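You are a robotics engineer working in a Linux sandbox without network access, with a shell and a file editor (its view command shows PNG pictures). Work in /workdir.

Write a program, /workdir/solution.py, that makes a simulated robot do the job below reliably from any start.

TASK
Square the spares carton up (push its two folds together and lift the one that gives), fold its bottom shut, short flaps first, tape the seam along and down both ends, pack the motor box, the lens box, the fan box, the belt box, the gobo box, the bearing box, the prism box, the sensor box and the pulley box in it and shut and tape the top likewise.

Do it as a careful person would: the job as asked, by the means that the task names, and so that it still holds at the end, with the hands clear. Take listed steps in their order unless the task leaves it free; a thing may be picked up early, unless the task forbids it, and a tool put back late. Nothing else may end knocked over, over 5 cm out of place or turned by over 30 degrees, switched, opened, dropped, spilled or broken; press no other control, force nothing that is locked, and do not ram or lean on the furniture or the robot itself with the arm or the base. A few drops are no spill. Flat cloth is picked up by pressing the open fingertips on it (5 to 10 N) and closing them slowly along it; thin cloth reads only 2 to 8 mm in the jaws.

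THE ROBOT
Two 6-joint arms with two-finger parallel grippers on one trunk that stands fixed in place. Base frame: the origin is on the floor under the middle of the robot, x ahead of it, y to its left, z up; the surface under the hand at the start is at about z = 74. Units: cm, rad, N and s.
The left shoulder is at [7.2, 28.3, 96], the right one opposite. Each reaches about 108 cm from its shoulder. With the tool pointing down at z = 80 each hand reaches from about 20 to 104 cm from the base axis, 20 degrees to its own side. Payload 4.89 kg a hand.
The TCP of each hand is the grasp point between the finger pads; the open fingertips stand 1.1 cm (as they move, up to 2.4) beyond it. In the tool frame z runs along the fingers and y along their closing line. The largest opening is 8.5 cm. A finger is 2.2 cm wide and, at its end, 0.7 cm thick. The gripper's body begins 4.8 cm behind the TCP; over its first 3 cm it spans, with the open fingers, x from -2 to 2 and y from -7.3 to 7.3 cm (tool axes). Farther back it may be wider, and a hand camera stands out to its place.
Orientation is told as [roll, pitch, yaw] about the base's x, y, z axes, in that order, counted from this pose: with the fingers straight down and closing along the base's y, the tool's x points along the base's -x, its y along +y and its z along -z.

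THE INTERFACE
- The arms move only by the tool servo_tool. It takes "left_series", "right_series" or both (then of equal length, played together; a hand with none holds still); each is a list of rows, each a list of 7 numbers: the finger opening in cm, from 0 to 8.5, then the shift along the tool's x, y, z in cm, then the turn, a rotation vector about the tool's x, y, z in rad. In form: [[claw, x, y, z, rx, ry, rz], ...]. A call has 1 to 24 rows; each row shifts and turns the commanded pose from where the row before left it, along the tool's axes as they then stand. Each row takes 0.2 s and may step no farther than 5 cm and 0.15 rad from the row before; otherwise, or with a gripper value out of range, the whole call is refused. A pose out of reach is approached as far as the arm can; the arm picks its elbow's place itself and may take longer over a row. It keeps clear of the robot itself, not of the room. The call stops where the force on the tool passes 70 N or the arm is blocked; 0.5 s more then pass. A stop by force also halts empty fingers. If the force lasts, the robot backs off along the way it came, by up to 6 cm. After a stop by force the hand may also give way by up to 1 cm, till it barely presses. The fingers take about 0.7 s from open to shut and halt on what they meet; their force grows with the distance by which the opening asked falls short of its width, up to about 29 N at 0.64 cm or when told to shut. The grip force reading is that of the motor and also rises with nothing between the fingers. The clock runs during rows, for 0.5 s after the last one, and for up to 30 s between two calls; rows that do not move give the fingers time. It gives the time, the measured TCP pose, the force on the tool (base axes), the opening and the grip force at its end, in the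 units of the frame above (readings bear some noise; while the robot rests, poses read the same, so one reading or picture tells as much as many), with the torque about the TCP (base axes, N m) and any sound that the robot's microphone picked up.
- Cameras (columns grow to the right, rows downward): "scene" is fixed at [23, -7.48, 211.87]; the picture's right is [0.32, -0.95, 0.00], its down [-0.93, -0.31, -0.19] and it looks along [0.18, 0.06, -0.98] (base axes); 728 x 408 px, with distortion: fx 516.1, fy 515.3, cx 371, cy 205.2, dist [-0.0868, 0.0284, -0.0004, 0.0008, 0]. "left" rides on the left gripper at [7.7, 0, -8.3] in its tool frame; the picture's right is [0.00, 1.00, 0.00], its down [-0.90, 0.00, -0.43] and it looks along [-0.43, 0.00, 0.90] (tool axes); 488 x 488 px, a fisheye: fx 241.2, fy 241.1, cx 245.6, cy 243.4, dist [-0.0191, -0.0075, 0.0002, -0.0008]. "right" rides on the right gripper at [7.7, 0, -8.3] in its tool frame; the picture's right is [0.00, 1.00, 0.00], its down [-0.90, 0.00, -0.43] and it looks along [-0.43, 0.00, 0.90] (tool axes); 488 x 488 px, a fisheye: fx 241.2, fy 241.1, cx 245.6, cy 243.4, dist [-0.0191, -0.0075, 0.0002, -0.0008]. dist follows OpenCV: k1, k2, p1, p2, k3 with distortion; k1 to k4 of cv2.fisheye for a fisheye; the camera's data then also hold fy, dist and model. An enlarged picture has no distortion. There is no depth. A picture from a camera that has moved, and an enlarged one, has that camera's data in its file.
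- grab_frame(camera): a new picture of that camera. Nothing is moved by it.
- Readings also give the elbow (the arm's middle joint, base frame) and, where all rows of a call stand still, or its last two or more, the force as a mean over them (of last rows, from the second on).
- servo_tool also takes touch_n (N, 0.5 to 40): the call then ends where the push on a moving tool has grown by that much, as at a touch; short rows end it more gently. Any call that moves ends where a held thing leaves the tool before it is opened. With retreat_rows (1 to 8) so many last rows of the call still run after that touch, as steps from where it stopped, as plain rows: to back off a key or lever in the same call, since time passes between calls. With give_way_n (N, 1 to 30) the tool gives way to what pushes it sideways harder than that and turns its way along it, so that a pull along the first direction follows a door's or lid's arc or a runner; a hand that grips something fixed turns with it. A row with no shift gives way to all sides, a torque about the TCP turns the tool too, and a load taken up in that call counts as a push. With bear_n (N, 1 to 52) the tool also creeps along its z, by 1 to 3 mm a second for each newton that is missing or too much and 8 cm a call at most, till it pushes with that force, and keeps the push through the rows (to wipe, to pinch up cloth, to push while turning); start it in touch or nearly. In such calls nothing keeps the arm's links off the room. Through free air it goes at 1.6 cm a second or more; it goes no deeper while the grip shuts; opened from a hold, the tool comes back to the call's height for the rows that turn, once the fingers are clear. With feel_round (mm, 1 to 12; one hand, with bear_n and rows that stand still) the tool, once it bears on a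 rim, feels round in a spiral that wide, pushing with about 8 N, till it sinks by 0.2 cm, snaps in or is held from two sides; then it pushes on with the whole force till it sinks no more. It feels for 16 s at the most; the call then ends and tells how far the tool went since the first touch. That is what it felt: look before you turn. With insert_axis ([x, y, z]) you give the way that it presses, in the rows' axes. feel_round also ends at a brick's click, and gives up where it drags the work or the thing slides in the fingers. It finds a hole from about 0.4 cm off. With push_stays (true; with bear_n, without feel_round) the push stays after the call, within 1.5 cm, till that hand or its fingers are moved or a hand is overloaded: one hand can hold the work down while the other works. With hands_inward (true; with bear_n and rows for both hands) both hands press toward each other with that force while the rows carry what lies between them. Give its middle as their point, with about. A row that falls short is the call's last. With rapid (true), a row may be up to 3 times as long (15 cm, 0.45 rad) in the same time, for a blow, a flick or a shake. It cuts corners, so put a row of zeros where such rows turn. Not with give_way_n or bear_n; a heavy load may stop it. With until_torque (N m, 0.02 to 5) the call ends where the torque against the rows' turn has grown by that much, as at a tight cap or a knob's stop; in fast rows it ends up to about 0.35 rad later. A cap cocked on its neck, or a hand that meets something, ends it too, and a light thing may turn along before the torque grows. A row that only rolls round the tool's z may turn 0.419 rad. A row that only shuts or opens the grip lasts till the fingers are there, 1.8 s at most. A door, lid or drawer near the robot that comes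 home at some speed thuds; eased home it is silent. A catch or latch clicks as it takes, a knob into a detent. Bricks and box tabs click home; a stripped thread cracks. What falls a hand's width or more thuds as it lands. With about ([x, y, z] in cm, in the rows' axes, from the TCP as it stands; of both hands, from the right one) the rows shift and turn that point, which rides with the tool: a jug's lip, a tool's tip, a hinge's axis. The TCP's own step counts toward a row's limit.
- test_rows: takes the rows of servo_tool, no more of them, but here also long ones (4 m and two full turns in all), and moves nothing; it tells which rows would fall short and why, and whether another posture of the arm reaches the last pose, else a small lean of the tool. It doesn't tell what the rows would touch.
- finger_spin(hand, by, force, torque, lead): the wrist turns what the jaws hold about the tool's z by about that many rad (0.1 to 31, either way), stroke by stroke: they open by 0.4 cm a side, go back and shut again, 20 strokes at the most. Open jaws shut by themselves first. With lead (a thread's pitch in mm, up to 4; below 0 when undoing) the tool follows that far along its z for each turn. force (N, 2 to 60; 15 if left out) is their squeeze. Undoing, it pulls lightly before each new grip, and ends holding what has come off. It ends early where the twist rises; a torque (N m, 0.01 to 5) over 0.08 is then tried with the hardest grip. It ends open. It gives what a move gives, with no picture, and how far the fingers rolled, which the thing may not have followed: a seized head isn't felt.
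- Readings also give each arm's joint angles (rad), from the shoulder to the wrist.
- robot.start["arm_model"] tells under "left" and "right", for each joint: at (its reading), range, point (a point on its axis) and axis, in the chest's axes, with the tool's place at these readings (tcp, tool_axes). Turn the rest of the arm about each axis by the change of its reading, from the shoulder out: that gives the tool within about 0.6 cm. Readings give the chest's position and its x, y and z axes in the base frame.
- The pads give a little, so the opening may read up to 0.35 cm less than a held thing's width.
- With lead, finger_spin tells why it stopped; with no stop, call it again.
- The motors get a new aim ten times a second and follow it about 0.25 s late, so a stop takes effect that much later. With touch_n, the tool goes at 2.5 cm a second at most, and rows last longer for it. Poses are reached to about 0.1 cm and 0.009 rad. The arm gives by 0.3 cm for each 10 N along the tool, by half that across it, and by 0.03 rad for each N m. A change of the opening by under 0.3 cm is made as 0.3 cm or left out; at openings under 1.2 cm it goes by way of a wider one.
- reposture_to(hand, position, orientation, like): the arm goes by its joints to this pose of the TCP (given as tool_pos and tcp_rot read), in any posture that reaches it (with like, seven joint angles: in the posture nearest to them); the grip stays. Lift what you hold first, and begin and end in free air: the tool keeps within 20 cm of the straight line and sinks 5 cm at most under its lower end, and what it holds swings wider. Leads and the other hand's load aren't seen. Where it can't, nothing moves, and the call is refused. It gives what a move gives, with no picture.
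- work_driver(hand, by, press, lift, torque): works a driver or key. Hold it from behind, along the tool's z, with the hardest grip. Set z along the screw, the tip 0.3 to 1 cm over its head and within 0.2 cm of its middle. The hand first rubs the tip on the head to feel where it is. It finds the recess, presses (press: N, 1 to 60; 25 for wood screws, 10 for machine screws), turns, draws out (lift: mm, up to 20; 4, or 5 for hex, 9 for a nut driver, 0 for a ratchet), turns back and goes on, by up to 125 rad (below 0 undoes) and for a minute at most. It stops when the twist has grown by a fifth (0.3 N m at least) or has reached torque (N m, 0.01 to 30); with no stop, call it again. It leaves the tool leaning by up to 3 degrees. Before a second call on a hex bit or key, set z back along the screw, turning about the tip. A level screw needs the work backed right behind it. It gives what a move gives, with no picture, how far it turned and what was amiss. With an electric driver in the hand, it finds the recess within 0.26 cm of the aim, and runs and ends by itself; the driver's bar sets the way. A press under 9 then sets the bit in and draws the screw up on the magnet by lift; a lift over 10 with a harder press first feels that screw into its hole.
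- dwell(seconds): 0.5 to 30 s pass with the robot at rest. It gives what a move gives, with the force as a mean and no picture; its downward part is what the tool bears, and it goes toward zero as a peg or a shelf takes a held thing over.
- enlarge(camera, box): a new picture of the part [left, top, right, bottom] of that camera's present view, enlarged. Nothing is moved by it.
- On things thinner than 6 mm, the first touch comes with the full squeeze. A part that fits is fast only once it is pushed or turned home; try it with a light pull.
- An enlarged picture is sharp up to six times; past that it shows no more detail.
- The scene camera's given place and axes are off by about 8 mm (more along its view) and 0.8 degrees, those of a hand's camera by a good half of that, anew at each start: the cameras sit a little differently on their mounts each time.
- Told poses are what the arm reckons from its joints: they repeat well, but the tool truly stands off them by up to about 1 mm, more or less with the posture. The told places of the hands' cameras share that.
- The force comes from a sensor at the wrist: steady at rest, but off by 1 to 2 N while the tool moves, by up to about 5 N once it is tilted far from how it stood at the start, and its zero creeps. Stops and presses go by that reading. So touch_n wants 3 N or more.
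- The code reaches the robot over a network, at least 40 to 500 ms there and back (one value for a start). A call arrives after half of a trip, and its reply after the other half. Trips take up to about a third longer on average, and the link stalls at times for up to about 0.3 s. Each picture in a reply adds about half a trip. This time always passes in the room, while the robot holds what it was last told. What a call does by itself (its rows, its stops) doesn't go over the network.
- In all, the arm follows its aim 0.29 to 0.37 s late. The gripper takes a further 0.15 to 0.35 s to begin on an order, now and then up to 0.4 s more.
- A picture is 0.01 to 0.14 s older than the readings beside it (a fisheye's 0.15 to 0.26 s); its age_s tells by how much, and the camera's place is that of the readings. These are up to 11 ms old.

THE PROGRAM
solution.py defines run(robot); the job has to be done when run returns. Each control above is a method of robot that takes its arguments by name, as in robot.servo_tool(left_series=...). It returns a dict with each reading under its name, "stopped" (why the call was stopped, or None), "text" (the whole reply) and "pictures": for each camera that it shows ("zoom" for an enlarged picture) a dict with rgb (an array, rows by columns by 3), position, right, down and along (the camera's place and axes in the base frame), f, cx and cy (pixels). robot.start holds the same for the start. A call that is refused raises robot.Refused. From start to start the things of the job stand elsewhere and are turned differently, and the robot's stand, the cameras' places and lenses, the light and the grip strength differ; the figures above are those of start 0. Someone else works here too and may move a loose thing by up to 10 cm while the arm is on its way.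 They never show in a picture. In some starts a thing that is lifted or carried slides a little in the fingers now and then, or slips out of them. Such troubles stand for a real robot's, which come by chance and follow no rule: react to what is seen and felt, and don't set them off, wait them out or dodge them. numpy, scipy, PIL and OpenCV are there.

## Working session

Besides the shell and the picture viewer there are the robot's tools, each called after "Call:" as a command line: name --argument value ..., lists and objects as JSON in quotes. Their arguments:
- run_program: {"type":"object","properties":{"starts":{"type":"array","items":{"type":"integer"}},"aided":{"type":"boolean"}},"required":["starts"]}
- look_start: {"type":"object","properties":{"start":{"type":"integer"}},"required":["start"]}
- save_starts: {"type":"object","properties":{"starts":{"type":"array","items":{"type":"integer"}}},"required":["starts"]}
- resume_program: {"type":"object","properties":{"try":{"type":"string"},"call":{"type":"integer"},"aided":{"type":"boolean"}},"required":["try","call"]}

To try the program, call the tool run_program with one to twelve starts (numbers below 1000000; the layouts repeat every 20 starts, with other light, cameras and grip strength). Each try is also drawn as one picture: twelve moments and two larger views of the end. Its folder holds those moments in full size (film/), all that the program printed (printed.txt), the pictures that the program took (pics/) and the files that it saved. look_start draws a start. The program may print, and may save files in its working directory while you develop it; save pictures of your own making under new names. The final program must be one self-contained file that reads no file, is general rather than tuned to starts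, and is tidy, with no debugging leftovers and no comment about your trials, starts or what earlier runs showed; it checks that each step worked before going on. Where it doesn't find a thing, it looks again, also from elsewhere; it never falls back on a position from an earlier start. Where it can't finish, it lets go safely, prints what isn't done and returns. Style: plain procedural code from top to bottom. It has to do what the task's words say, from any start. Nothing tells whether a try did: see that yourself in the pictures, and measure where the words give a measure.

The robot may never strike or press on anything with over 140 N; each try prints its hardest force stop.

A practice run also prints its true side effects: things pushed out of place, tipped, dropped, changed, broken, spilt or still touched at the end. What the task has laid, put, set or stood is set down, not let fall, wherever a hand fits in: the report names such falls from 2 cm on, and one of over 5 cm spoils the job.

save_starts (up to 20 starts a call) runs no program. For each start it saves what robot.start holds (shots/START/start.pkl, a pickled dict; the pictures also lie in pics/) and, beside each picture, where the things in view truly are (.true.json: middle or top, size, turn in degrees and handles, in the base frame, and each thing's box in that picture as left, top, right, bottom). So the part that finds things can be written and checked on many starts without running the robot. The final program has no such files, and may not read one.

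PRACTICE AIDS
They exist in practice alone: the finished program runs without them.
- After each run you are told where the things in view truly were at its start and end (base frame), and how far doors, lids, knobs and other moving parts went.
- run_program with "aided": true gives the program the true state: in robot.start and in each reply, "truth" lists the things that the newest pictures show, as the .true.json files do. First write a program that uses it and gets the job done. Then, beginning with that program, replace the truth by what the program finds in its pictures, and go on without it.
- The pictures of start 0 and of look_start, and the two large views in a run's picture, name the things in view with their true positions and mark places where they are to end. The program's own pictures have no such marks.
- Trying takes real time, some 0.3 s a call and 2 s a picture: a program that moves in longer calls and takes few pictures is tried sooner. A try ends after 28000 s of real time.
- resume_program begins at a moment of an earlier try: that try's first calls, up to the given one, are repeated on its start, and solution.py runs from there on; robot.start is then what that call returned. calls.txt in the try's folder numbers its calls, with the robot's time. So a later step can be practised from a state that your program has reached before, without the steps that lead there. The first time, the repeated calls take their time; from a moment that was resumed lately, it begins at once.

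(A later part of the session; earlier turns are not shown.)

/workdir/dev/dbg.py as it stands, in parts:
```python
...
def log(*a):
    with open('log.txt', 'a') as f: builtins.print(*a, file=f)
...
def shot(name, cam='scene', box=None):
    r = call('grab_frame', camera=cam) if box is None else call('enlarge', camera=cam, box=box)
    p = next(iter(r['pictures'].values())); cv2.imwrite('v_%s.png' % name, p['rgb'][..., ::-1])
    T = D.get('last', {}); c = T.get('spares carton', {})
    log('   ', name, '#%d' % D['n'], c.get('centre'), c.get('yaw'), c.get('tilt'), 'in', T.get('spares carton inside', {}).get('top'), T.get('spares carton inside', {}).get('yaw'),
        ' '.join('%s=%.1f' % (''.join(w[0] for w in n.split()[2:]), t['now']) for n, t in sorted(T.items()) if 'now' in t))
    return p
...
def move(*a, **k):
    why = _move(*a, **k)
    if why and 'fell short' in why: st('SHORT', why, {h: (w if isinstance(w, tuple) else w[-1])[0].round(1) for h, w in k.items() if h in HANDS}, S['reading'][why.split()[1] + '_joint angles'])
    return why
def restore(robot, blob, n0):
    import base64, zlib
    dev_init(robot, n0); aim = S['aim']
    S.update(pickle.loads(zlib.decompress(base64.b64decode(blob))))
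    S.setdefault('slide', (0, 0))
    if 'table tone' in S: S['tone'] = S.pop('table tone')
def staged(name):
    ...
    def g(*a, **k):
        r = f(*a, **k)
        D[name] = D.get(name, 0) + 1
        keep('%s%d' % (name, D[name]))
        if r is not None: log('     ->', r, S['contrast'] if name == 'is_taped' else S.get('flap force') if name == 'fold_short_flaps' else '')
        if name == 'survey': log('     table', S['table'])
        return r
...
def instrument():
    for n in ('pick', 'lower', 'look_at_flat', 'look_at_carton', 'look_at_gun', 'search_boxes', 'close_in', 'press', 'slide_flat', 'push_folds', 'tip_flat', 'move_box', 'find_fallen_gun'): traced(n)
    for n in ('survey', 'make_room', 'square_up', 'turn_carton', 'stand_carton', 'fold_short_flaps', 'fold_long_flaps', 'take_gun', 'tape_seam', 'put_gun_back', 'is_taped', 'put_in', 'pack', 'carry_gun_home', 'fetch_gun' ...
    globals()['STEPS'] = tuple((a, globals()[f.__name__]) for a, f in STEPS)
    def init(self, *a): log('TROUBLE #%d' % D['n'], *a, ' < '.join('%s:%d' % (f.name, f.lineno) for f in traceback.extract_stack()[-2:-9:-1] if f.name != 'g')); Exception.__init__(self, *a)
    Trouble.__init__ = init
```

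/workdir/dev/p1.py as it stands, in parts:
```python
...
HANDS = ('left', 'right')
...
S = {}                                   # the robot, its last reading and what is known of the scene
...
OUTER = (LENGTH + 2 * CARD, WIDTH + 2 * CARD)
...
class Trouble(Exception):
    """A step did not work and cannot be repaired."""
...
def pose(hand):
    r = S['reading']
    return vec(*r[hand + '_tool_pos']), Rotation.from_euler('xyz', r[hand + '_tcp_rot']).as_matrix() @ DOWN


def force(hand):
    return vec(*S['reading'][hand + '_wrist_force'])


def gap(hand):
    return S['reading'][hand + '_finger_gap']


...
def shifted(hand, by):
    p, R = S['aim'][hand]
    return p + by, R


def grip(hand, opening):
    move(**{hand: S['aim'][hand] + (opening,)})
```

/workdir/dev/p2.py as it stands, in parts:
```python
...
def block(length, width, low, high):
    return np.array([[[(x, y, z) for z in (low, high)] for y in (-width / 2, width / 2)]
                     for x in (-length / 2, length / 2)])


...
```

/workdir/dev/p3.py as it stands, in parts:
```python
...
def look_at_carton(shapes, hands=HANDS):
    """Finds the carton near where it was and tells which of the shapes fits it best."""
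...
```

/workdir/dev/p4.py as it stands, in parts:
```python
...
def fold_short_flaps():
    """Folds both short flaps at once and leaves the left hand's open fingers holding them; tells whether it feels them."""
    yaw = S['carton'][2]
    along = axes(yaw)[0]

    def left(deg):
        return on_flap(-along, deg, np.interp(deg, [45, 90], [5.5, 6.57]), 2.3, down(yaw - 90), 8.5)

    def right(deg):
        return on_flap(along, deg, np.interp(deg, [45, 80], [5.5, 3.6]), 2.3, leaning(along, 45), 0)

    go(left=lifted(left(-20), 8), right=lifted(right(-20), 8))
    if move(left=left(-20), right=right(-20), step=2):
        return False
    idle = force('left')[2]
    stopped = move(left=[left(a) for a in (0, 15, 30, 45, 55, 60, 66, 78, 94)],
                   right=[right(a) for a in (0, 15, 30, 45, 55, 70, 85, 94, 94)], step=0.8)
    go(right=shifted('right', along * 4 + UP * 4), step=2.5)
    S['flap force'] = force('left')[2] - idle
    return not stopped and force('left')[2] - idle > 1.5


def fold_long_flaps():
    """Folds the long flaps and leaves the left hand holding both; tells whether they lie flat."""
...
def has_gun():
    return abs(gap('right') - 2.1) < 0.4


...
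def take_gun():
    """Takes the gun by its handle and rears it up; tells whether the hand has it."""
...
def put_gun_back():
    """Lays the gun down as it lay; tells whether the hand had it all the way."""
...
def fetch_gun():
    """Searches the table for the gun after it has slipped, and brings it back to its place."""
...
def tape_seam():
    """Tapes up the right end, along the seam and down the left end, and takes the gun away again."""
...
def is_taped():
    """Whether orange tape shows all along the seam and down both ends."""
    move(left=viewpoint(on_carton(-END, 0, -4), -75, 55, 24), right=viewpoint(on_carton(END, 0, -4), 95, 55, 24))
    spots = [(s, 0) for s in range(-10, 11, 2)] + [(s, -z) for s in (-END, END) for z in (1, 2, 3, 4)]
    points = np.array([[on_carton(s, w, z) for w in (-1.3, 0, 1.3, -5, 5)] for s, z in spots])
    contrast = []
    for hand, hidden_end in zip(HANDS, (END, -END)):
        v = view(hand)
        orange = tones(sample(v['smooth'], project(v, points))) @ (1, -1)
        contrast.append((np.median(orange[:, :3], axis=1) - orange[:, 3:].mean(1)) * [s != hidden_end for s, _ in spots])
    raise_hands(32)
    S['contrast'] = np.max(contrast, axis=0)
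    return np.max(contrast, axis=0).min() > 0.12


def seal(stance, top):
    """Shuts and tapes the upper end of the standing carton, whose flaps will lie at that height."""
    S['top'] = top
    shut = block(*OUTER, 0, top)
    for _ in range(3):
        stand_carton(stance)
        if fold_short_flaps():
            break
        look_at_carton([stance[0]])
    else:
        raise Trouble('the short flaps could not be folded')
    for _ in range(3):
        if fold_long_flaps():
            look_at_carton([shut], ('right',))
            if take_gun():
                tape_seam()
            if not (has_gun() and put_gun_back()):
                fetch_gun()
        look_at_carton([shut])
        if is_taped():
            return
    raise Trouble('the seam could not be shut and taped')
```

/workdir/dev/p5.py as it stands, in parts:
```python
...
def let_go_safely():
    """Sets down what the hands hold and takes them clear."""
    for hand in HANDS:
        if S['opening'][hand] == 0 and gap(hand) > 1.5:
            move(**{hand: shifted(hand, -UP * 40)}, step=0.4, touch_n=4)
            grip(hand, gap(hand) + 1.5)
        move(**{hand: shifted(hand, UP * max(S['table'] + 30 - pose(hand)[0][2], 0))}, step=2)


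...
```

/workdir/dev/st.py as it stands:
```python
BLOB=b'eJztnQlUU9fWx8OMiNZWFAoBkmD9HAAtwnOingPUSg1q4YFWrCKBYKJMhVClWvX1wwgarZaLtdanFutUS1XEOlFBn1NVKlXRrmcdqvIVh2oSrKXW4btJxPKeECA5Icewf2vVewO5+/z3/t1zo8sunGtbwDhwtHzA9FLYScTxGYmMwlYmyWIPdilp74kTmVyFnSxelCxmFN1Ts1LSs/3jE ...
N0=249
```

```bash
cd /workdir/dev; cut -c1-240 ../runs/087_start122/log.txt; cat ../runs/087_start122/printed.txt
```

```text
  look_at_gun() #268 -> None
#269 servo t502 L [ 46.3  -9.6 104.4] [-0.9  0.  -0.2] 7.03 R [ 59.4 -55.8 120.7] [-1.1 -0.3  0.1] 0.0 stopped in row 4 (left hand): the held thing left the tool;  
  find_fallen_gun() #286 -> (array([ 76.78, -59.83,  76.78]), np.float64(169.17492182043748), np.float64(-23.664448343411273), np.float64(-90.0))
== carry_gun_home1 at #304 t595 mine [ 50.9  -14.99 -56.31] true [44.2, -19.4, 86.4] -56.0 90 in [50.6, -15.1, 90.6] -56.0 bbf=53 bw=92 fbf=53 lbf=89 lw=88 rbf=89 rw=88
  look_at_gun() #311 -> [ 54.05 -56.19  15.7 ]
== fetch_gun1 at #311 t605 mine [ 50.9  -14.99 -56.31] true [44.2, -19.4, 86.4] -56.0 90 in [50.6, -15.1, 90.6] -56.0 bbf=53 bw=92 fbf=53 lbf=89 lw=88 rbf=89 rw=88
  look_at_carton() #316 -> 0
    a #317 [44.2, -19.4, 86.4] -56.0 90 in [50.6, -15.1, 90.6] -56.0 bbf=52.7 fbf=52.6 lbf=88.7 lw=87.7 rbf=88.7 rw=87.7
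== is_taped1 at #322 t617 mine [ 50.8  -15.24 -56.26] true [44.2, -19.4, 86.4] -56.0 90 in [50.6, -15.1, 90.6] -56.0 bbf=53 bw=92 fbf=53 lbf=89 lw=88 rbf=89 rw=88
     -> False [ 0.05  0.06  0.14  0.16  0.21  0.19  0.11  0.19  0.08  0.09  0.09  0.   -0.    0.    0.    0.    0.    0.    0.01]
taped False
  press('right', 22) #326 -> -0.15116690126493437
  press('left', 26) #332 -> -0.17541060361017619
== fold_long_flaps1 at #333 t642 mine [ 50.8  -15.24 -56.26] true [44.3, -19.4, 86.4] -56.0 90 in [50.6, -15.1, 90.6] -56.0 bbf=90 btf=2 bw=92 fbf=90 lbf=90 lw=88 rbf=90 rw=88
     -> True 
  look_at_carton() #340 -> 0
  look_at_gun() #347 -> [ 54.01 -56.18  15.54]
== take_gun1 at #355 t678 mine [ 50.85 -15.22 -56.58] true [44.4, -19.4, 86.4] -56.0 90 in [50.7, -15.1, 90.6] -56.0 bbf=90 btf=3 bw=92 fbf=90 lbf=90 lw=88 rbf=90 rw=88
     -> True 
   slide #359 0.03 0.2 true 0.04 0.4
     roll #375 2.21 11.3,-5.4@110:1.1/1.9 11.3,-5.4@110:3.1/1.6 11.3,-5.4@110:4.9/1.4 11.3,-5.4@110:4.8/1.4 11.3,-5.4@110:5.3/1.4 11.3,-4.7@110:4.8/1.3r 11.3,-4.1@110:4.5/1.2r 11.3,-3.4@110:5.0/1.2 11.3,-2.7@110:5.0/1.1 11.3,-2.1@110:5.3/1.
   slide #379 -0.00 -0.6 true 0.08 0.1
     roll #390 2.21 10.6,0.0@70:0.1/1.9 10.6,0.0@70:-0.1/1.6 10.6,0.0@70:0.4/1.3 10.6,0.0@70:0.1/1.0 10.6,0.0@70:6.9/0.9 10.4,0.0@70:7.3/0.9 10.0,0.0@70:8.3/0.8 9.0,0.0@70:8.1/0.8 8.0,0.0@70:9.1/0.8r
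#391 servo t722 L [46.9 -9.4 99.5] [-0.5 -0.5 -0.3] 7.03 R [ 53.5 -19.  111.2] [-1.8  0.1 -1. ] 2.21 stopped in row 3 (left hand): the held thing left the tool;  
     roll #400 2.21 6.5,0.0@66:13.0/0.9r 4.5,0.0@66:9.5/0.9r 2.0,0.0@66:8.9/0.9r -0.5,0.0@66:9.8/1.0r -3.0,0.0@66:9.6/1.0r -5.5,0.0@66:9.4/1.0r -8.0,0.0@66:8.6/1.0r -9.5,0.0@66:9.8/1.0
     roll #402 2.21 -10.0,0.0@50:4.5/1.0r -10.0,0.0@30:5.3/1.0
  press('left', 28) #408 -> -0.10182993022734342
     roll #410 2.21 -11.0,0.0@30:3.6/0.9 -11.8,0.0@30:-0.4/0.7
   slide #414 -0.02 -1.9 true 0.07 -0.3
#434 servo t784 L [ 54.2 -20.3  92.8] [-2.2  1.  26.3] 7.32 R [ 38.6   3.2 103.7] [-4.7  5.4 -2.4] 2.23  snap
     roll #434 2.23 -11.3,-1.0@5:-0.2/2.0 -11.3,-1.0@5:-0.1/1.7 -11.3,-1.0@5:0.0/1.4 -11.3,-1.0@5:0.0/1.1 -11.3,-1.0@5:4.7/0.9r -11.3,-1.3@5:4.2/0.9 -11.3,-1.6@5:4.6/0.9 -11.3,-2.0@5:5.9/0.9 -11.3,-2.3@5:4.0/0.9r -11.3,-2.7@5:4.6/0.9 -11.3,
#436 servo t786 L [ 56.2 -18.8  99.1] [-0.7 -0.5  0. ] 7.03 R [ 36.7   6.2 102.8] [-2.2  0.3 -1.9] 2.23 stopped in row 3 (left hand): the held thing left the tool;  
== tape_seam1 at #440 t798 mine [ 50.85 -15.22 -56.58] true [44.3, -19.5, 86.4] -56.0 90 in [50.6, -15.2, 90.6] -56.0 bbf=90 bw=92 fbf=90 lbf=90 lw=88 rbf=90 rw=88
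   slide #442 0.01 -1.4 true -0.05 -1.6
== put_gun_back1 at #448 t818 mine [ 50.85 -15.22 -56.58] true [44.3, -19.5, 86.4] -56.0 90 in [50.6, -15.2, 90.6] -56.0 bbf=90 bw=92 fbf=90 lbf=90 lw=88 rbf=90 rw=88
     -> True 
  look_at_carton() #453 -> 0
== is_taped2 at #458 t829 mine [ 50.87 -15.44 -56.13] true [44.3, -19.5, 86.4] -56.0 90 in [50.6, -15.2, 90.6] -56.0 bbf=90 bw=92 fbf=90 lbf=90 lw=88 rbf=90 rw=88
     -> True [0.8  0.96 0.96 0.93 0.92 0.92 0.96 0.92 0.88 0.86 0.87 0.47 0.46 0.47 0.48 0.77 0.76 0.79 0.74]
    b #459 [44.3, -19.5, 86.4] -56.0 90 in [50.6, -15.2, 90.6] -56.0 bbf=90.3 bw=92.3 fbf=90.3 lbf=90.0 lw=87.7 rbf=90.0 rw=87.7
```

View /workdir/runs/087_start122/film.png

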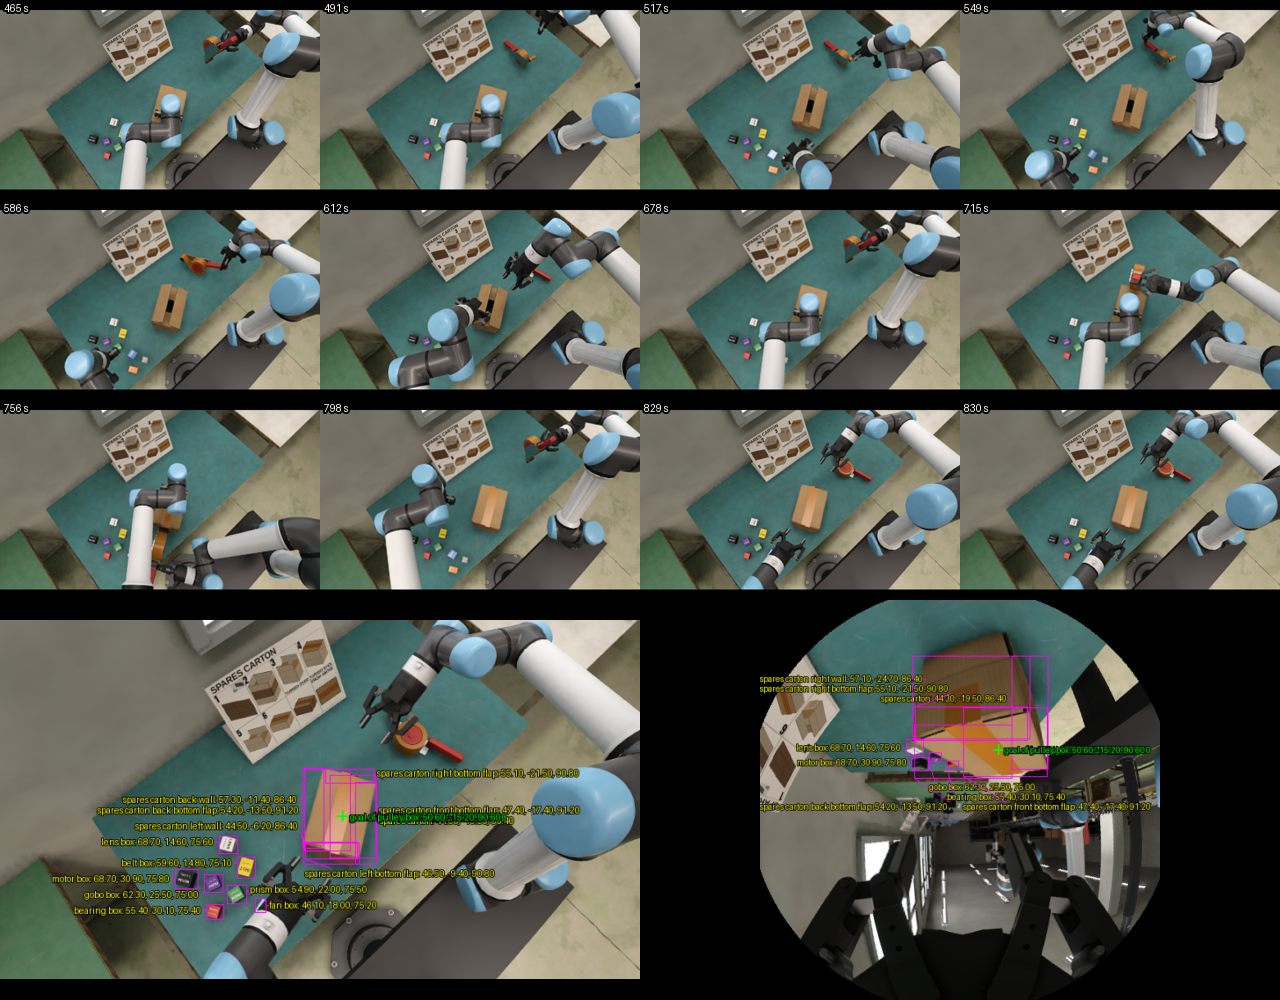

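```bash
cd /workdir/dev; grep -n "take_gun1" -A22 ../runs/073_start125/log.txt | cut -c1-330; sed -n 275,290p ../runs/073_start125/calls.txt | cut -c1-200
```

```text
58:== take_gun1 at #260 t478 mine [ 50.94 -15.08 -55.74] true [44.7, -19.3, 86.4] -55.0 90 in [51.0, -14.9, 90.6] -55.0 bbf=90 bw=92 fbf=90 lbf=90 lw=88 rbf=90 rw=88
59-   gun before tape_right_end #263 centre [4.51 1.74 0.18] handle [-4.86  0.03  0.06] 90 2.2 44.5
60-     roll #280 2.2 11.3,-5.4@110:0.5/1.9 11.3,-5.4@110:0.8/1.6 11.3,-5.4@110:3.1/1.3 11.3,-5.4@110:4.5/1.1 11.3,-5.4@110:5.4/1.1 11.3,-5.4@110:5.2/1.1 11.3,-4.7@110:4.4/1.0r 11.3,-4.1@110:4.9/1.0 11.3,-3.4@110:4.7/0.9r 11.3,-2.7@110:5.5/0.9 11.3,-2.1@110:5.3/0.9 11.3,-1.4@110:4.7/0.8r 11.3,-0.7@110:5.4/0.8 11.3,-0.1@110:5.4/0
61-#281 servo t502 L [46.  -9.5 92.7] [-2.3  0.7  6.4] 7.15 R [ 60.6 -29.1 111.1] [ 3.3 -2.8 -1.8] 0.0 stopped in row 7 (right hand): the held thing left the tool; snap
62-TROUBLE #296 the roller did not meet the carton land:1188 < tape_right_end:1199 < tape_seam:1240 < seal:1283 < shut_bottom:1392
63-== tape_seam1 at #300 t527 mine [ 50.94 -15.08 -55.74] true [44.3, -19.6, 86.4] -55.0 90 in [50.6, -15.2, 90.6] -55.0 bbf=90 bw=92 fbf=90 lbf=90 lw=88 rbf=90 rw=88
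64-== put_gun_back1 at #308 t546 mine [ 50.94 -15.08 -55.74] true [44.3, -19.6, 86.4] -55.0 90 in [50.6, -15.2, 90.6] -55.0 bbf=90 bw=92 fbf=90 lbf=90 lw=88 rbf=90 rw=88
65-     slid -1.1387467874995991
66-  look_at_carton() #313 -> 0
67-== is_taped1 at #318 t557 mine [ 50.57 -15.38 -55.45] true [44.3, -19.6, 86.4] -55.0 90 in [50.6, -15.2, 90.6] -55.0 bbf=90 bw=92 fbf=90 lbf=90 lw=88 rbf=90 rw=88
68-     -> False [ 0.03  0.01  0.01  0.01  0.01  0.01  0.02  0.01  0.02  0.05  0.81 -0.   -0.   -0.    0.01  0.73  0.71  0.74  0.75]
69-  press('right', 22) #322 -> -0.18021041512355584
70-  press('left', 26) #326 -> -0.04798152503849451
71-== fold_long_flaps2 at #327 t580 mine [ 50.57 -15.38 -55.45] true [44.4, -19.5, 86.4] -55.0 90 in [50.7, -15.1, 90.6] -55.0 bbf=90 bw=92 fbf=90 lbf=90 lw=88 rbf=90 rw=88
72-     -> True 
73-  look_at_carton() #334 -> 0
74-TROUBLE #353 the tape gun was not found look_at_gun:676 < take_gun:1138 < seal:1282 < shut_bottom:1392
75-END #356
275 494.8 s servo_tool
276 495.7 s servo_tool
277 496.7 s servo_tool
278 497.6 s servo_tool
279 498.6 s servo_tool
280 499.6 s servo_tool
281 502.1 s servo_tool
282 504.6 s servo_tool
283 505.8 s servo_tool
284 506.9 s dwell
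285 507.9 s servo_tool
286 508.9 s servo_tool
287 509.8 s servo_tool
288 510.8 s servo_tool
289 511.7 s servo_tool
290 512.7 s servo_tool
```

```bash
cd /workdir/dev; python3 rs.py 073_start125 take_gun1; sed -i 's/^N0=.*/N0=281/' st.py; cat > t2.py <<'EOF'
def run(robot):
    restore(robot, BLOB, N0); instrument()
    S['aim'] = {h: pose(h) for h in HANDS}
    S.setdefault('missed', [])
    _s, _t = swing_to, tape_right_end
    def s2(*a):
        globals()['swing_to'] = _s
    def t2():
        globals()['tape_right_end'] = _t
        raise Trouble('slipped')
    globals().update(swing_to=s2, tape_right_end=t2)
    try:
        top = S['top']; shut = block(*OUTER, 0, top)
        shot('0')
        tape_seam()
        if not (has_gun() and put_gun_back()):
            fetch_gun()
        look_at_carton([shut]); shot('a')
        log('taped', is_taped())
        for _ in range(2):
            if fold_long_flaps():
                look_at_carton([shut], ('right',))
                if take_gun():
                    tape_seam()
                if not (has_gun() and put_gun_back()):
                    fetch_gun()
            look_at_carton([shut])
            if is_taped():
                break
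        shot('b')
    except Exception: log(traceback.format_exc())
EOF
./mk.sh p1.py p2.py p3.py p4.py p5.py dbg.py st.py t2.py
```

```text
/workdir/runs/073_start125 260
```

Call:
resume_program --try "073_start125" --call 281 --aided true

```text
start 125: the program ran to its end; ended at 835 s after 212 calls; force stops 0; side effects: none; picture: runs/088_start125/film.png
truly, at the start (base frame, cm): spares carton middle [44.2, -31.5, 74.2], turned 9.0 degrees; motor box middle [59.2, 10.5, 75.8], turned 4.0 degrees; spares carton inside top [44.8, -35.6, 81.8], turned 9.0 degrees; lens box middle [49.5, 6.7, 75.6], turned -4.0 degrees; fan box middle [66.0, -7.9, 75.2], turned -18.0 degrees; belt box middle [53.0, -8.9, 75.1], turned -25.0 degrees; gobo box middle [71.1, 2.7, 75.0], turned -24.0 degrees; bearing box middle [67.1, 13.3, 75.4], turned -52.0 degrees; prism box middle [41.0, 10.9, 75.5], turned 15.0 degrees; sensor box middle [43.2, -7.3, 75.0], turned -155.0 degrees; pulley box middle [48.8, 17.4, 75.3], turned -62.0 degrees; spares carton back bottom flap middle [60.3, -37.6, 75.1], turned to 0.0 degrees (shut 90.0, open 0.0); spares carton front bottom flap middle [45.5, -40.0, 74.2], turned to 0.0 degrees (shut 90.0, open 0.0); spares carton left bottom flap middle [42.0, -40.2, 74.8], turned to 0.0 degrees (shut 90.0, open 0.0); spares carton right bottom flap middle [63.7, -36.7, 74.4], turned to -0.0 degrees (shut 90.0, open 0.0); spares carton back wall middle [59.0, -29.1, 75.1], turned to 178.0 degrees (shut 90.0, open 0.0)
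truly, at the end (base frame, cm): spares carton middle [44.4, -19.7, 86.4], turned -55.0 degrees; motor box middle [59.1, 14.6, 75.8], turned 35.0 degrees; spares carton inside top [50.6, -15.3, 90.6], turned -55.0 degrees; fan box middle [61.7, 27.1, 75.2], turned -55.0 degrees; belt box middle [43.4, 22.9, 75.1], turned -55.0 degrees; gobo box middle [68.8, 22.6, 75.0], turned -55.0 degrees; bearing box middle [67.0, 14.7, 75.4], turned -55.0 degrees; prism box middle [41.0, 14.6, 75.5], turned 35.0 degrees; sensor box middle [35.1, 20.2, 75.0], turned -145.0 degrees; spares carton right bottom flap middle [55.1, -21.4, 90.8], turned to 90.0 degrees (shut 90.0, open 0.0); spares carton left bottom flap middle [46.4, -9.5, 90.8], turned to 90.0 degrees (shut 90.0, open 0.0); spares carton right wall middle [57.2, -24.6, 86.4], turned to 88.3 degrees (shut 90.0, open 0.0); spares carton left wall middle [44.3, -6.3, 86.4], turned to 88.3 degrees (shut 90.0, open 0.0); spares carton front bottom flap middle [47.5, -17.5, 91.2], turned to 90.3 degrees (shut 90.0, open 0.0); spares carton back bottom flap middle [54.0, -13.4, 91.2], turned to 90.3 degrees (shut 90.0, open 0.0); spares carton back wall middle [57.2, -11.2, 86.4], turned to 91.7 degrees (shut 90.0, open 0.0)
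truly, parts that move: spares carton back bottom flap turns from 90 (shut) to 0 (open) degrees: 0 at the start, 0 to 90.3 on the way, 90.3 at the end; spares carton front bottom flap turns from 90 (shut) to 0 (open) degrees: 0 at the start, 0 to 90.4 on the way, 90.3 at the end; spares carton left bottom flap turns from 90 (shut) to 0 (open) degrees: 0 at the start, 0 to 92.1 on the way, 90 at the end; spares carton right bottom flap turns from 90 (shut) to 0 (open) degrees: -0 at the start, -0.1 to 92.1 on the way, 90 at the end; spares carton back wall turns from 90 (shut) to 0 (open) degrees: 178 at the start, 70.5 to 178 on the way, 91.7 at the end; spares carton back top flap turns from 90 (shut) to 0 (open) degrees: 0 at the start, 0 to 2.8 on the way, 1.4 at the end; spares carton right top flap turns from 90 (shut) to 0 (open) degrees: -0 at the start, -0 to 1.4 on the way, 1.2 at the end; spares carton front top flap turns from 90 (shut) to 0 (open) degrees: 0 at the start, -1.7 to 0.1 on the way, -1.7 at the end
The taping was broken off because slipped.
```

```bash
cd /workdir/dev; cut -c1-240 ../runs/088_start125/log.txt
```

```text
    0 #282 [44.5, -19.4, 86.4] -55.0 90 in [50.8, -15.0, 90.6] -55.0 bbf=90.0 bw=91.7 fbf=90.0 lbf=89.7 lw=88.3
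TROUBLE #282 slipped t2:1668 < tape_seam:1370 < run:1673 < <module>:74 < _run_code:88 < _run_module_as_main:203
== tape_seam1 at #286 t511 mine [ 50.94 -15.08 -55.74] true [44.3, -19.6, 86.4] -55.0 90 in [50.5, -15.2, 90.6] -55.0 bbf=90 bw=92 fbf=90 lbf=90 lw=88 rbf=90 rw=88
  look_at_gun() #305 -> None
  find_fallen_gun() #322 -> (array([ 75.94, -55.48,  77.02]), np.float64(119.02240230813273), np.float64(-23.542956032568213), np.float64(-90.0))
== carry_gun_home1 at #340 t622 mine [ 50.94 -15.08 -55.74] true [44.3, -19.6, 86.4] -55.0 90 in [50.5, -15.2, 90.6] -55.0 bbf=90 bw=92 fbf=90 lbf=90 lw=88 rbf=90 rw=88
  look_at_gun() #347 -> [ 51.08 -64.92  -7.68]
== fetch_gun1 at #347 t631 mine [ 50.94 -15.08 -55.74] true [44.3, -19.6, 86.4] -55.0 90 in [50.5, -15.2, 90.6] -55.0 bbf=90 bw=92 fbf=90 lbf=90 lw=88 rbf=90 rw=88
  look_at_carton() #352 -> 0
    a #353 [44.3, -19.6, 86.4] -55.0 90 in [50.5, -15.2, 90.6] -55.0 bbf=90.0 fbf=90.0 lbf=89.7 lw=88.3 rbf=89.7
== is_taped1 at #358 t642 mine [ 50.52 -15.38 -55.46] true [44.3, -19.6, 86.4] -55.0 90 in [50.5, -15.2, 90.6] -55.0 bbf=90 bw=92 fbf=90 lbf=90 lw=88 rbf=90 rw=88
     -> False [ 0.    0.02  0.03  0.01  0.02  0.02  0.02  0.02  0.01 -0.01  0.86  0.01 -0.   -0.    0.    0.75  0.74  0.76  0.76]
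taped False
  press('right', 22) #361 -> -0.17683391168196427
  press('left', 26) #366 -> -0.06019704253431812
== fold_long_flaps1 at #367 t664 mine [ 50.52 -15.38 -55.46] true [44.3, -19.5, 86.4] -55.0 90 in [50.6, -15.1, 90.6] -55.0 bbf=90 bw=92 fbf=90 lbf=90 lw=88 rbf=90 rw=88
     -> True 
  look_at_carton() #374 -> 0
  look_at_gun() #381 -> [ 51.07 -64.92  -7.7 ]
== take_gun1 at #388 t696 mine [ 50.65 -15.24 -55.91] true [44.5, -19.5, 86.4] -55.0 90 in [50.7, -15.1, 90.6] -55.0 bbf=90 btf=3 bw=92 fbf=90 lbf=90 lw=88 rbf=90 rw=88
     -> True 
   slide #392 -0.02 -2.0 true 0.09 -1.9
     roll #408 2.24 11.3,-5.4@110:0.5/1.9 11.3,-5.4@110:2.2/1.6 11.3,-5.4@110:3.5/1.3 11.3,-5.4@110:4.3/1.2 11.3,-5.4@110:4.4/1.1 11.3,-4.7@110:4.7/1.1r 11.3,-4.1@110:4.5/1.0 11.3,-3.4@110:5.0/1.0r 11.3,-2.7@110:5.2/0.9 11.3,-2.1@110:4.6/0.
   slide #412 0.07 -2.6 true 0.04 -1.6
     roll #423 2.2 10.6,0.0@70:0.5/1.9 10.6,0.0@70:0.2/1.6 10.6,0.0@70:0.3/1.3 10.6,0.0@70:1.5/1.1 10.6,0.0@70:8.7/0.9 10.4,0.0@70:8.1/0.9 10.0,0.0@70:8.2/0.9 9.0,0.0@70:8.2/0.9 8.0,0.0@70:9.2/0.9r
#424 servo t737 L [46.8 -9.5 99.2] [-0.8 -0.5  0.3] 7.0 R [ 53.4 -18.9 111.2] [ 3.3 -2.7 -1.7] 2.2 stopped in row 3 (left hand): the held thing left the tool;  
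     roll #433 2.2 6.5,0.0@66:11.7/1.0r 4.5,0.0@66:9.9/1.0r 2.0,0.0@66:7.4/0.9r -0.5,0.0@66:9.9/1.0r -3.0,0.0@66:8.7/1.0r -5.5,0.0@66:9.6/1.0r -8.0,0.0@66:8.6/1.0r -9.5,0.0@66:9.3/1.0r
     roll #435 2.2 -10.0,0.0@50:5.4/1.0 -10.0,0.0@30:5.5/1.0
  press('left', 28) #441 -> -0.08147872015917007
     roll #443 2.2 -11.0,0.0@30:3.6/0.9 -11.8,0.0@30:0.7/0.7
   slide #447 -0.13 -4.0 true 0.07 -1.4
#468 servo t794 L [ 54.1 -20.3  92.8] [-2.3  1.8 25.7] 7.24 R [ 38.4   3.  103.2] [ 1.1  0.8 -5.7] 2.2  snap
     roll #468 2.2 -11.3,-1.0@5:0.1/2.0 -11.3,-1.0@5:0.1/1.7 -11.3,-1.0@5:0.3/1.4 -11.3,-1.0@5:0.2/1.1 -11.3,-1.0@5:5.4/0.9r -11.3,-1.3@5:5.0/0.9 -11.3,-1.6@5:4.7/0.9 -11.3,-2.0@5:5.4/0.9 -11.3,-2.3@5:5.3/0.9r -11.3,-2.7@5:5.5/0.9 -11.3,-3.
#470 servo t797 L [ 56.1 -18.8  99.1] [-1.3  0.   0.8] 7.0 R [ 36.3   5.9 102.4] [ 3.1 -2.8 -5.8] 2.2 stopped in row 3 (left hand): the held thing left the tool;  
== tape_seam2 at #474 t807 mine [ 50.65 -15.24 -55.91] true [44.4, -19.7, 86.4] -55.0 90 in [50.6, -15.3, 90.6] -55.0 bbf=90 btf=3 bw=92 fbf=90 lbf=90 lw=88 rbf=90 rw=88
   slide #476 1.14 1.9 true 1.22 1.7
== put_gun_back1 at #482 t824 mine [ 50.65 -15.24 -55.91] true [44.4, -19.7, 86.4] -55.0 90 in [50.6, -15.3, 90.6] -55.0 bbf=90 bw=92 fbf=90 lbf=90 lw=88 rbf=90 rw=88
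     -> True 
  look_at_carton() #487 -> 0
== is_taped2 at #492 t834 mine [ 50.64 -15.5  -55.44] true [44.4, -19.7, 86.4] -55.0 90 in [50.6, -15.3, 90.6] -55.0 bbf=90 bw=92 fbf=90 lbf=90 lw=88 rbf=90 rw=88
     -> True [0.85 0.95 0.97 0.95 0.92 0.89 0.88 0.9  0.89 0.9  0.88 0.78 0.75 0.74 0.7  0.76 0.73 0.74 0.75]
    b #493 [44.4, -19.7, 86.4] -55.0 90 in [50.6, -15.3, 90.6] -55.0 bbf=90.3 bw=91.7 fbf=90.3 lbf=90.0 lw=88.3 rbf=90.0 rtf=1.2 rw=88.3
```

View /workdir/runs/088_start125/film.png

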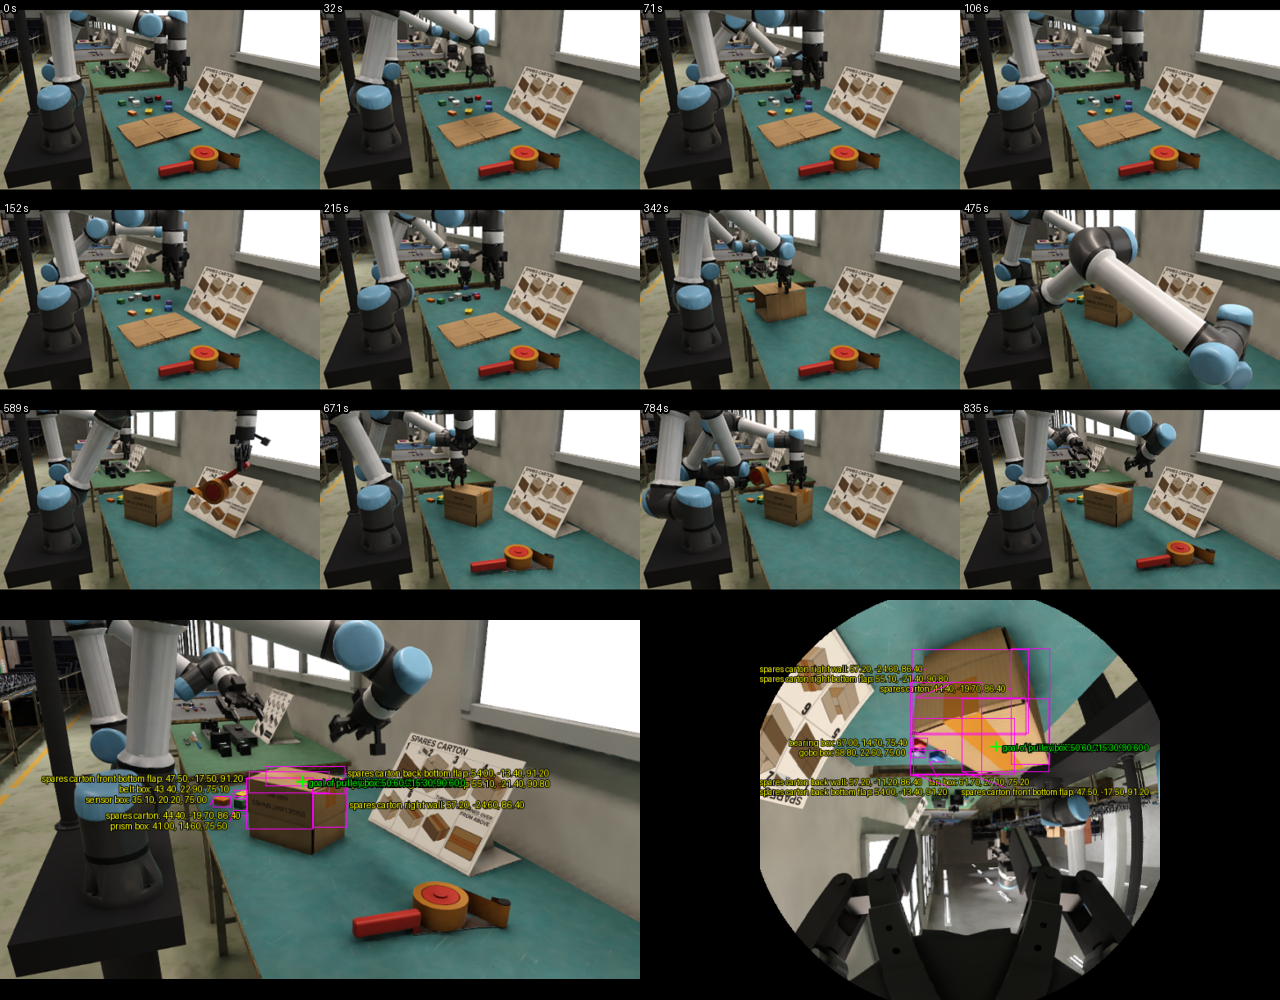

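```bash
cd /workdir/dev; python3 - <<'EOF'
import re
s=open('p4.py').read()
s=s.replace("    S['flap force'] = force('left')[2] - idle\n","")
s=s.replace("    S['contrast'] = np.max(contrast, axis=0)\n","")
s=s.replace("""        raise Trouble('the short flaps could not be folded')
    for _ in range(3):""","""        raise Trouble('the short flaps could not be folded')
    for _ in range(4):""")
open('p4.py','w').write(s)
s=open('p5.py').read()
s=s.replace("""            grip(hand, gap(hand) + 1.5)
""","""            grip(hand, min(gap(hand) + 2, 8.5))
            move(**{hand: shifted(hand, -S['aim'][hand][1][:, 2] * 7)}, step=1.5)
""")
open('p5.py','w').write(s)
s=open('dbg.py').read()
s=s.replace("""S['contrast'] if name == 'is_taped' else S.get('flap force') if name == 'fold_short_flaps' else ''""","''")
open('dbg.py','w').write(s)
EOF
grep -n "contrast'\]\|flap force" p*.py dbg.py | grep -v _old; ./mk.sh p1.py p2.py p3.py p4.py p5.py dbg.py tf.py; cat lg.py
```

```text
# python3 lg.py RUN : anomalies of each start of a run
import sys,glob,re
for d in sorted(glob.glob('/workdir/runs/'+sys.argv[1]+'*')):
    L=open(d+'/log.txt').read().split('\n'); print('#####',d[14:],L[-2][:60])
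    n={}
    for l in L:
        m=re.match(r'  (\w+)\(',l); k=m and m[1]
        m2=re.match(r'== ([a-z_]+)\d',l); k=k or m2 and m2[1]
        if k: n[k]=n.get(k,0)+1
        bad=(re.search(r'TROUBLE|SHORT|REFUSED|Traceback|Error|search_boxes|tip_flat|move_box.{5,12}, 30|-> False|thud|passed|blocked|crack',l) or k=='pick' and l.endswith('None') or k=='close_in' and l.endswith('None')
             or l.startswith('#') and 'held thing' in l and float(re.findall(r'\] ([\d.]+) R',l)[0])<5.5 or l.startswith('#') and 'right hand): the held' in l or k=='press' and not -0.7<float(l.split('->')[1])<0.3)
        if bad: print('  ',l[:int(sys.argv[2]) if len(sys.argv)>2 else 200])
    print('   ',' '.join('%s:%d'%(k,n.get(k,0)) for k in ('pick','slide_flat','push_folds','turn_carton','look_at_carton','look_at_gun','fold_long_flaps','tape_seam','put_in')))
    rolls=[l for l in L if l.startswith('     roll #')]
    print('    rips',[len(re.findall(r'\dr( |$)',l)) for l in rolls],'snaps',sum(l.startswith('#') and 'snap' in l for l in L),'tape',[min(map(float,re.findall(r'-?[\d.]+',l))) for l in L if re.match(r'     -> \w+ \[',l)])
    print('    flapF',re.findall(r'-> \w+ (-?[\d.]{1,4})\d*$','\n'.join(l for l in L if l.startswith('     ->')),re.M),'slid',[round(float(l.split()[1]),2) for l in L if l.startswith('     slid')],'table',[round(float(l.split()[1]),2) for l in L if l.startswith('     table')])
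```

Call:
run_program --starts '[140,131,133,134,135,136,137,139,108,121,126,130]' --aided true

```text
start 140: the program ran to its end; ended at 1308 s after 679 calls; force stops 0; side effects: none; picture: runs/089_start140/film.png
truly, at the start (base frame, cm): spares carton middle [46.0, -9.5, 74.2], turned -90.0 degrees; motor box middle [63.1, 11.8, 75.8], turned 100.0 degrees; spares carton inside top [41.8, -9.5, 81.8], turned -90.0 degrees; lens box middle [52.2, 30.8, 75.6], turned 163.0 degrees; fan box middle [35.6, 8.6, 75.2], turned 57.0 degrees; belt box middle [70.4, 11.7, 75.1], turned 138.0 degrees; gobo box middle [49.8, 12.4, 75.0], turned -85.0 degrees; bearing box middle [64.1, -5.2, 75.4], turned -148.0 degrees; prism box middle [38.6, 20.4, 75.5], turned 104.0 degrees; sensor box middle [62.1, 26.1, 75.0], turned 176.0 degrees; pulley box middle [48.8, 21.8, 75.3], turned -110.0 degrees; spares carton back top flap middle [54.6, -24.5, 75.1], turned to 0.0 degrees (shut 90.0, open 0.0); spares carton back wall middle [46.0, -24.5, 75.1], turned to 178.0 degrees (shut 90.0, open 0.0); spares carton front top flap middle [54.6, -9.5, 74.2], turned to 0.0 degrees (shut 90.0, open 0.0); spares carton left top flap middle [54.2, -6.0, 74.8], turned to 0.0 degrees (shut 90.0, open 0.0); spares carton left wall middle [46.0, -6.0, 74.8], turned to 2.0 degrees (shut 90.0, open 0.0)
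truly, at the end (base frame, cm): spares carton middle [56.3, -10.5, 79.0], turned -56.0 degrees; spares carton right top flap middle [54.2, -21.2, 83.4], turned to 90.0 degrees (shut 90.0, open 0.0); spares carton left top flap middle [46.1, -8.9, 83.4], turned to 90.0 degrees (shut 90.0, open 0.0); spares carton right wall middle [56.5, -24.3, 79.0], turned to 87.6 degrees (shut 90.0, open 0.0); spares carton left wall middle [43.8, -5.9, 79.0], turned to 87.6 degrees (shut 90.0, open 0.0); spares carton back top flap middle [47.1, -17.5, 83.8], turned to 90.3 degrees (shut 90.0, open 0.0); spares carton front top flap middle [53.2, -12.6, 83.8], turned to 90.3 degrees (shut 90.0, open 0.0); red tape gun middle [49.5, -46.7, 76.9], turned 6.0 degrees; spares carton back wall middle [44.0, -19.7, 79.0], turned to 92.4 degrees (shut 90.0, open 0.0); carton leaflet middle [88.9, -15.0, 87.3], turned -90.0 degrees
truly, parts that move: spares carton back top flap turns from 90 (shut) to 0 (open) degrees: 0 at the start, 0 to 90.4 on the way, 90.3 at the end; spares carton back wall turns from 90 (shut) to 0 (open) degrees: 178 at the start, 70.3 to 178 on the way, 92.4 at the end; spares carton front top flap turns from 90 (shut) to 0 (open) degrees: 0 at the start, 0 to 90.3 on the way, 90.3 at the end; spares carton left top flap turns from 90 (shut) to 0 (open) degrees: 0 at the start, 0 to 91.3 on the way, 90 at the end; spares carton left wall turns from 90 (shut) to 0 (open) degrees: 2 at the start, 2 to 109.7 on the way, 87.6 at the end; spares carton left bottom flap turns from 90 (shut) to 0 (open) degrees: 0 at the start, 0 to 92.5 on the way, 89.7 at the end; spares carton right top flap turns from 90 (shut) to 0 (open) degrees: -0 at the start, -0 to 90.6 on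 the way, 90 at the end; spares carton right wall turns from 90 (shut) to 0 (open) degrees: 2 at the start, 2 to 89.9 on the way, 87.6 at the end
The carton is packed, and taped at the bottom and the top.

start 131: the program ran to its end; ended at 1141 s after 711 calls; force stops 0; side effects: none; picture: runs/089_start131/film.png
truly, at the start (base frame, cm): spares carton middle [40.1, -27.4, 74.2], turned -56.0 degrees; motor box middle [36.1, -5.7, 75.8], turned -121.0 degrees; spares carton inside top [36.5, -29.7, 81.8], turned -56.0 degrees; lens box middle [65.3, -6.7, 75.6], turned 130.0 degrees; fan box middle [56.4, 1.8, 75.2], turned 169.0 degrees; belt box middle [66.7, 5.2, 75.1], turned 162.0 degrees; gobo box middle [37.3, 15.5, 75.0], turned -40.0 degrees; bearing box middle [46.9, 16.2, 75.4], turned 150.0 degrees; prism box middle [55.8, -17.0, 75.5], turned -173.0 degrees; sensor box middle [50.3, -5.2, 75.0], turned -117.0 degrees; pulley box middle [35.5, 5.4, 75.3], turned 162.0 degrees; spares carton back wall middle [48.4, -39.8, 75.1], turned to 178.0 degrees (shut 90.0, open 0.0); spares carton back top flap middle [55.5, -35.1, 75.1], turned to 0.0 degrees (shut 90.0, open 0.0); spares carton back bottom flap middle [41.2, -44.6, 75.1], turned to 0.0 degrees (shut 90.0, open 0.0); spares carton front top flap middle [47.2, -22.6, 74.2], turned to 0.0 degrees (shut 90.0, open 0.0); spares carton left wall middle [38.1, -24.4, 74.8], turned to 2.0 degrees (shut 90.0, open 0.0)
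truly, at the end (base frame, cm): spares carton middle [56.4, -10.5, 79.0], turned -57.0 degrees; spares carton right top flap middle [54.1, -21.3, 83.4], turned to 90.0 degrees (shut 90.0, open 0.0); spares carton left top flap middle [46.2, -8.8, 83.4], turned to 90.0 degrees (shut 90.0, open 0.0); spares carton right wall middle [56.3, -24.4, 79.0], turned to 87.5 degrees (shut 90.0, open 0.0); spares carton left wall middle [44.0, -5.7, 79.0], turned to 87.5 degrees (shut 90.0, open 0.0); spares carton back top flap middle [47.1, -17.4, 83.8], turned to 90.3 degrees (shut 90.0, open 0.0); spares carton front top flap middle [53.2, -12.6, 83.8], turned to 90.3 degrees (shut 90.0, open 0.0); spares carton back wall middle [43.9, -19.5, 79.0], turned to 92.5 degrees (shut 90.0, open 0.0); carton leaflet middle [85.6, -23.7, 87.3], turned -96.0 degrees; red tape gun middle [59.5, -63.9, 76.9], turned 27.0 degrees
truly, parts that move: spares carton back wall turns from 90 (shut) to 0 (open) degrees: 178 at the start, 70.3 to 178 on the way, 92.5 at the end; spares carton back top flap turns from 90 (shut) to 0 (open) degrees: 0 at the start, 0 to 90.4 on the way, 90.3 at the end; spares carton back bottom flap turns from 90 (shut) to 0 (open) degrees: 0 at the start, 0 to 90.3 on the way, 90 at the end; spares carton front top flap turns from 90 (shut) to 0 (open) degrees: 0 at the start, 0 to 90.3 on the way, 90.3 at the end; spares carton left wall turns from 90 (shut) to 0 (open) degrees: 2 at the start, 2 to 109.7 on the way, 87.5 at the end; spares carton left top flap turns from 90 (shut) to 0 (open) degrees: 0 at the start, 0 to 91.5 on the way, 90 at the end; spares carton front bottom flap turns from 90 (shut) to 0 (open) degrees: 0 at the start, 0 to 90.4 on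 the way, 90 at the end; spares carton right top flap turns from 90 (shut) to 0 (open) degrees: -0 at the start, -0 to 91.1 on the way, 90 at the end
The carton is packed, and taped at the bottom and the top.

start 133: the program ran to its end; ended at 516 s after 299 calls; force stops 1, the hardest at 71 N; side effects: none; picture: runs/089_start133/film.png
truly, at the start (base frame, cm): spares carton middle [44.1, -15.8, 74.2], turned -55.0 degrees; motor box middle [40.7, 6.5, 75.8], turned 74.0 degrees; spares carton inside top [40.7, -18.2, 81.8], turned -55.0 degrees; lens box middle [58.5, 21.3, 75.6], turned 140.0 degrees; fan box middle [48.7, 21.8, 75.2], turned -78.0 degrees; belt box middle [63.7, -5.7, 75.1], turned 15.0 degrees; gobo box middle [64.1, 29.8, 75.0], turned -129.0 degrees; bearing box middle [60.1, 8.9, 75.4], turned -85.0 degrees; prism box middle [57.9, 2.3, 75.5], turned 119.0 degrees; sensor box middle [73.6, 3.0, 75.0], turned -89.0 degrees; pulley box middle [35.1, 13.7, 75.3], turned -33.0 degrees; spares carton right top flap middle [61.6, -26.2, 74.4], turned to -0.0 degrees (shut 90.0, open 0.0); carton leaflet middle [86.0, -25.9, 87.3], turned -102.0 degrees; spares carton back top flap middle [59.8, -23.1, 75.1], turned to 0.0 degrees (shut 90.0, open 0.0); spares carton back wall middle [52.8, -28.1, 75.1], turned to 178.0 degrees (shut 90.0, open 0.0); spares carton back bottom flap middle [45.7, -33.0, 75.1], turned to 0.0 degrees (shut 90.0, open 0.0)
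truly, at the end (base frame, cm): spares carton middle [44.2, -19.7, 86.4], turned -55.0 degrees; motor box middle [43.0, 14.7, 75.8], turned 125.0 degrees; spares carton inside top [50.5, -15.3, 90.6], turned -55.0 degrees; lens box middle [58.5, 21.3, 75.6], turned 140.0 degrees; fan box middle [48.7, 21.8, 75.2], turned -78.0 degrees; belt box middle [40.3, 23.0, 75.1], turned 35.0 degrees; gobo box middle [64.1, 29.8, 75.0], turned -129.0 degrees; bearing box middle [63.7, 14.7, 75.4], turned -55.0 degrees; prism box middle [55.0, 29.0, 75.5], turned 125.0 degrees; sensor box middle [68.6, 21.0, 75.0], turned -55.0 degrees; pulley box middle [35.1, 13.7, 75.3], turned -33.0 degrees; spares carton back bottom flap middle [54.0, -13.5, 91.2], turned to 90.3 degrees (shut 90.0, open 0.0); spares carton back wall middle [57.1, -11.3, 86.4], turned to 92.1 degrees (shut 90.0, open 0.0); red tape gun middle [59.6, -58.0, 78.6], turned 3.0 degrees; spares carton left bottom flap middle [46.3, -9.5, 90.8], turned to 90.0 degrees (shut 90.0, open 0.0); spares carton left wall middle [44.3, -6.3, 86.4], turned to 87.9 degrees (shut 90.0, open 0.0)
truly, parts that move: spares carton right top flap turns from 90 (shut) to 0 (open) degrees: -0 at the start, -0 to -0 on the way, -0 at the end; spares carton back top flap turns from 90 (shut) to 0 (open) degrees: 0 at the start, 0 to 0 on the way, 0 at the end; spares carton back wall turns from 90 (shut) to 0 (open) degrees: 178 at the start, 70.1 to 178 on the way, 92.1 at the end; spares carton back bottom flap turns from 90 (shut) to 0 (open) degrees: 0 at the start, 0 to 90.3 on the way, 90.3 at the end; spares carton left top flap turns from 90 (shut) to 0 (open) degrees: 0 at the start, 0 to 0 on the way, 0 at the end;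 spares carton front top flap turns from 90 (shut) to 0 (open) degrees: 0 at the start, 0 to 0 on the way, 0 at the end; spares carton left wall turns from 90 (shut) to 0 (open) degrees: 2 at the start, 2 to 109.9 on the way, 87.9 at the end; spares carton right bottom flap turns from 90 (shut) to 0 (open) degrees: -0 at the start, -0 to 92.3 on the way, 90 at the end
Stopped because a move was stopped: stopped in row 2 (right hand): the force on the tool passed its limit at 71 N (the readings are from after the stop); the commanded pose is now the measured one. Not done: shutting and taping the bottom, turning the carton upright, packing the boxes, shutting and taping the top.

start 134: the program ran to its end; ended at 1089 s after 666 calls; force stops 0; side effects: none; picture: runs/089_start134/film.png
truly, at the start (base frame, cm): spares carton middle [34.2, -1.6, 74.2], turned -97.0 degrees; motor box middle [63.8, 4.7, 75.8], turned -98.0 degrees; spares carton inside top [30.0, -1.1, 81.8], turned -97.0 degrees; lens box middle [56.7, 13.3, 75.6], turned -47.0 degrees; fan box middle [39.8, 28.6, 75.2], turned 118.0 degrees; belt box middle [66.0, 22.9, 75.1], turned 58.0 degrees; gobo box middle [68.3, 11.6, 75.0], turned -175.0 degrees; bearing box middle [42.5, 17.2, 75.4], turned -32.0 degrees; prism box middle [39.8, 36.8, 75.5], turned 65.0 degrees; sensor box middle [30.1, 18.5, 75.0], turned -79.0 degrees; pulley box middle [57.4, 3.0, 75.3], turned 17.0 degrees; carton leaflet middle [78.6, -21.6, 87.3], turned -93.0 degrees; spares carton back top flap middle [41.1, -17.5, 75.1], turned to 0.0 degrees (shut 90.0, open 0.0); spares carton front top flap middle [42.8, -2.6, 74.2], turned to 0.0 degrees (shut 90.0, open 0.0); spares carton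 left top flap middle [42.8, 1.0, 74.8], turned to 0.0 degrees (shut 90.0, open 0.0); spares carton back wall middle [32.5, -16.5, 75.1], turned to 178.0 degrees (shut 90.0, open 0.0)
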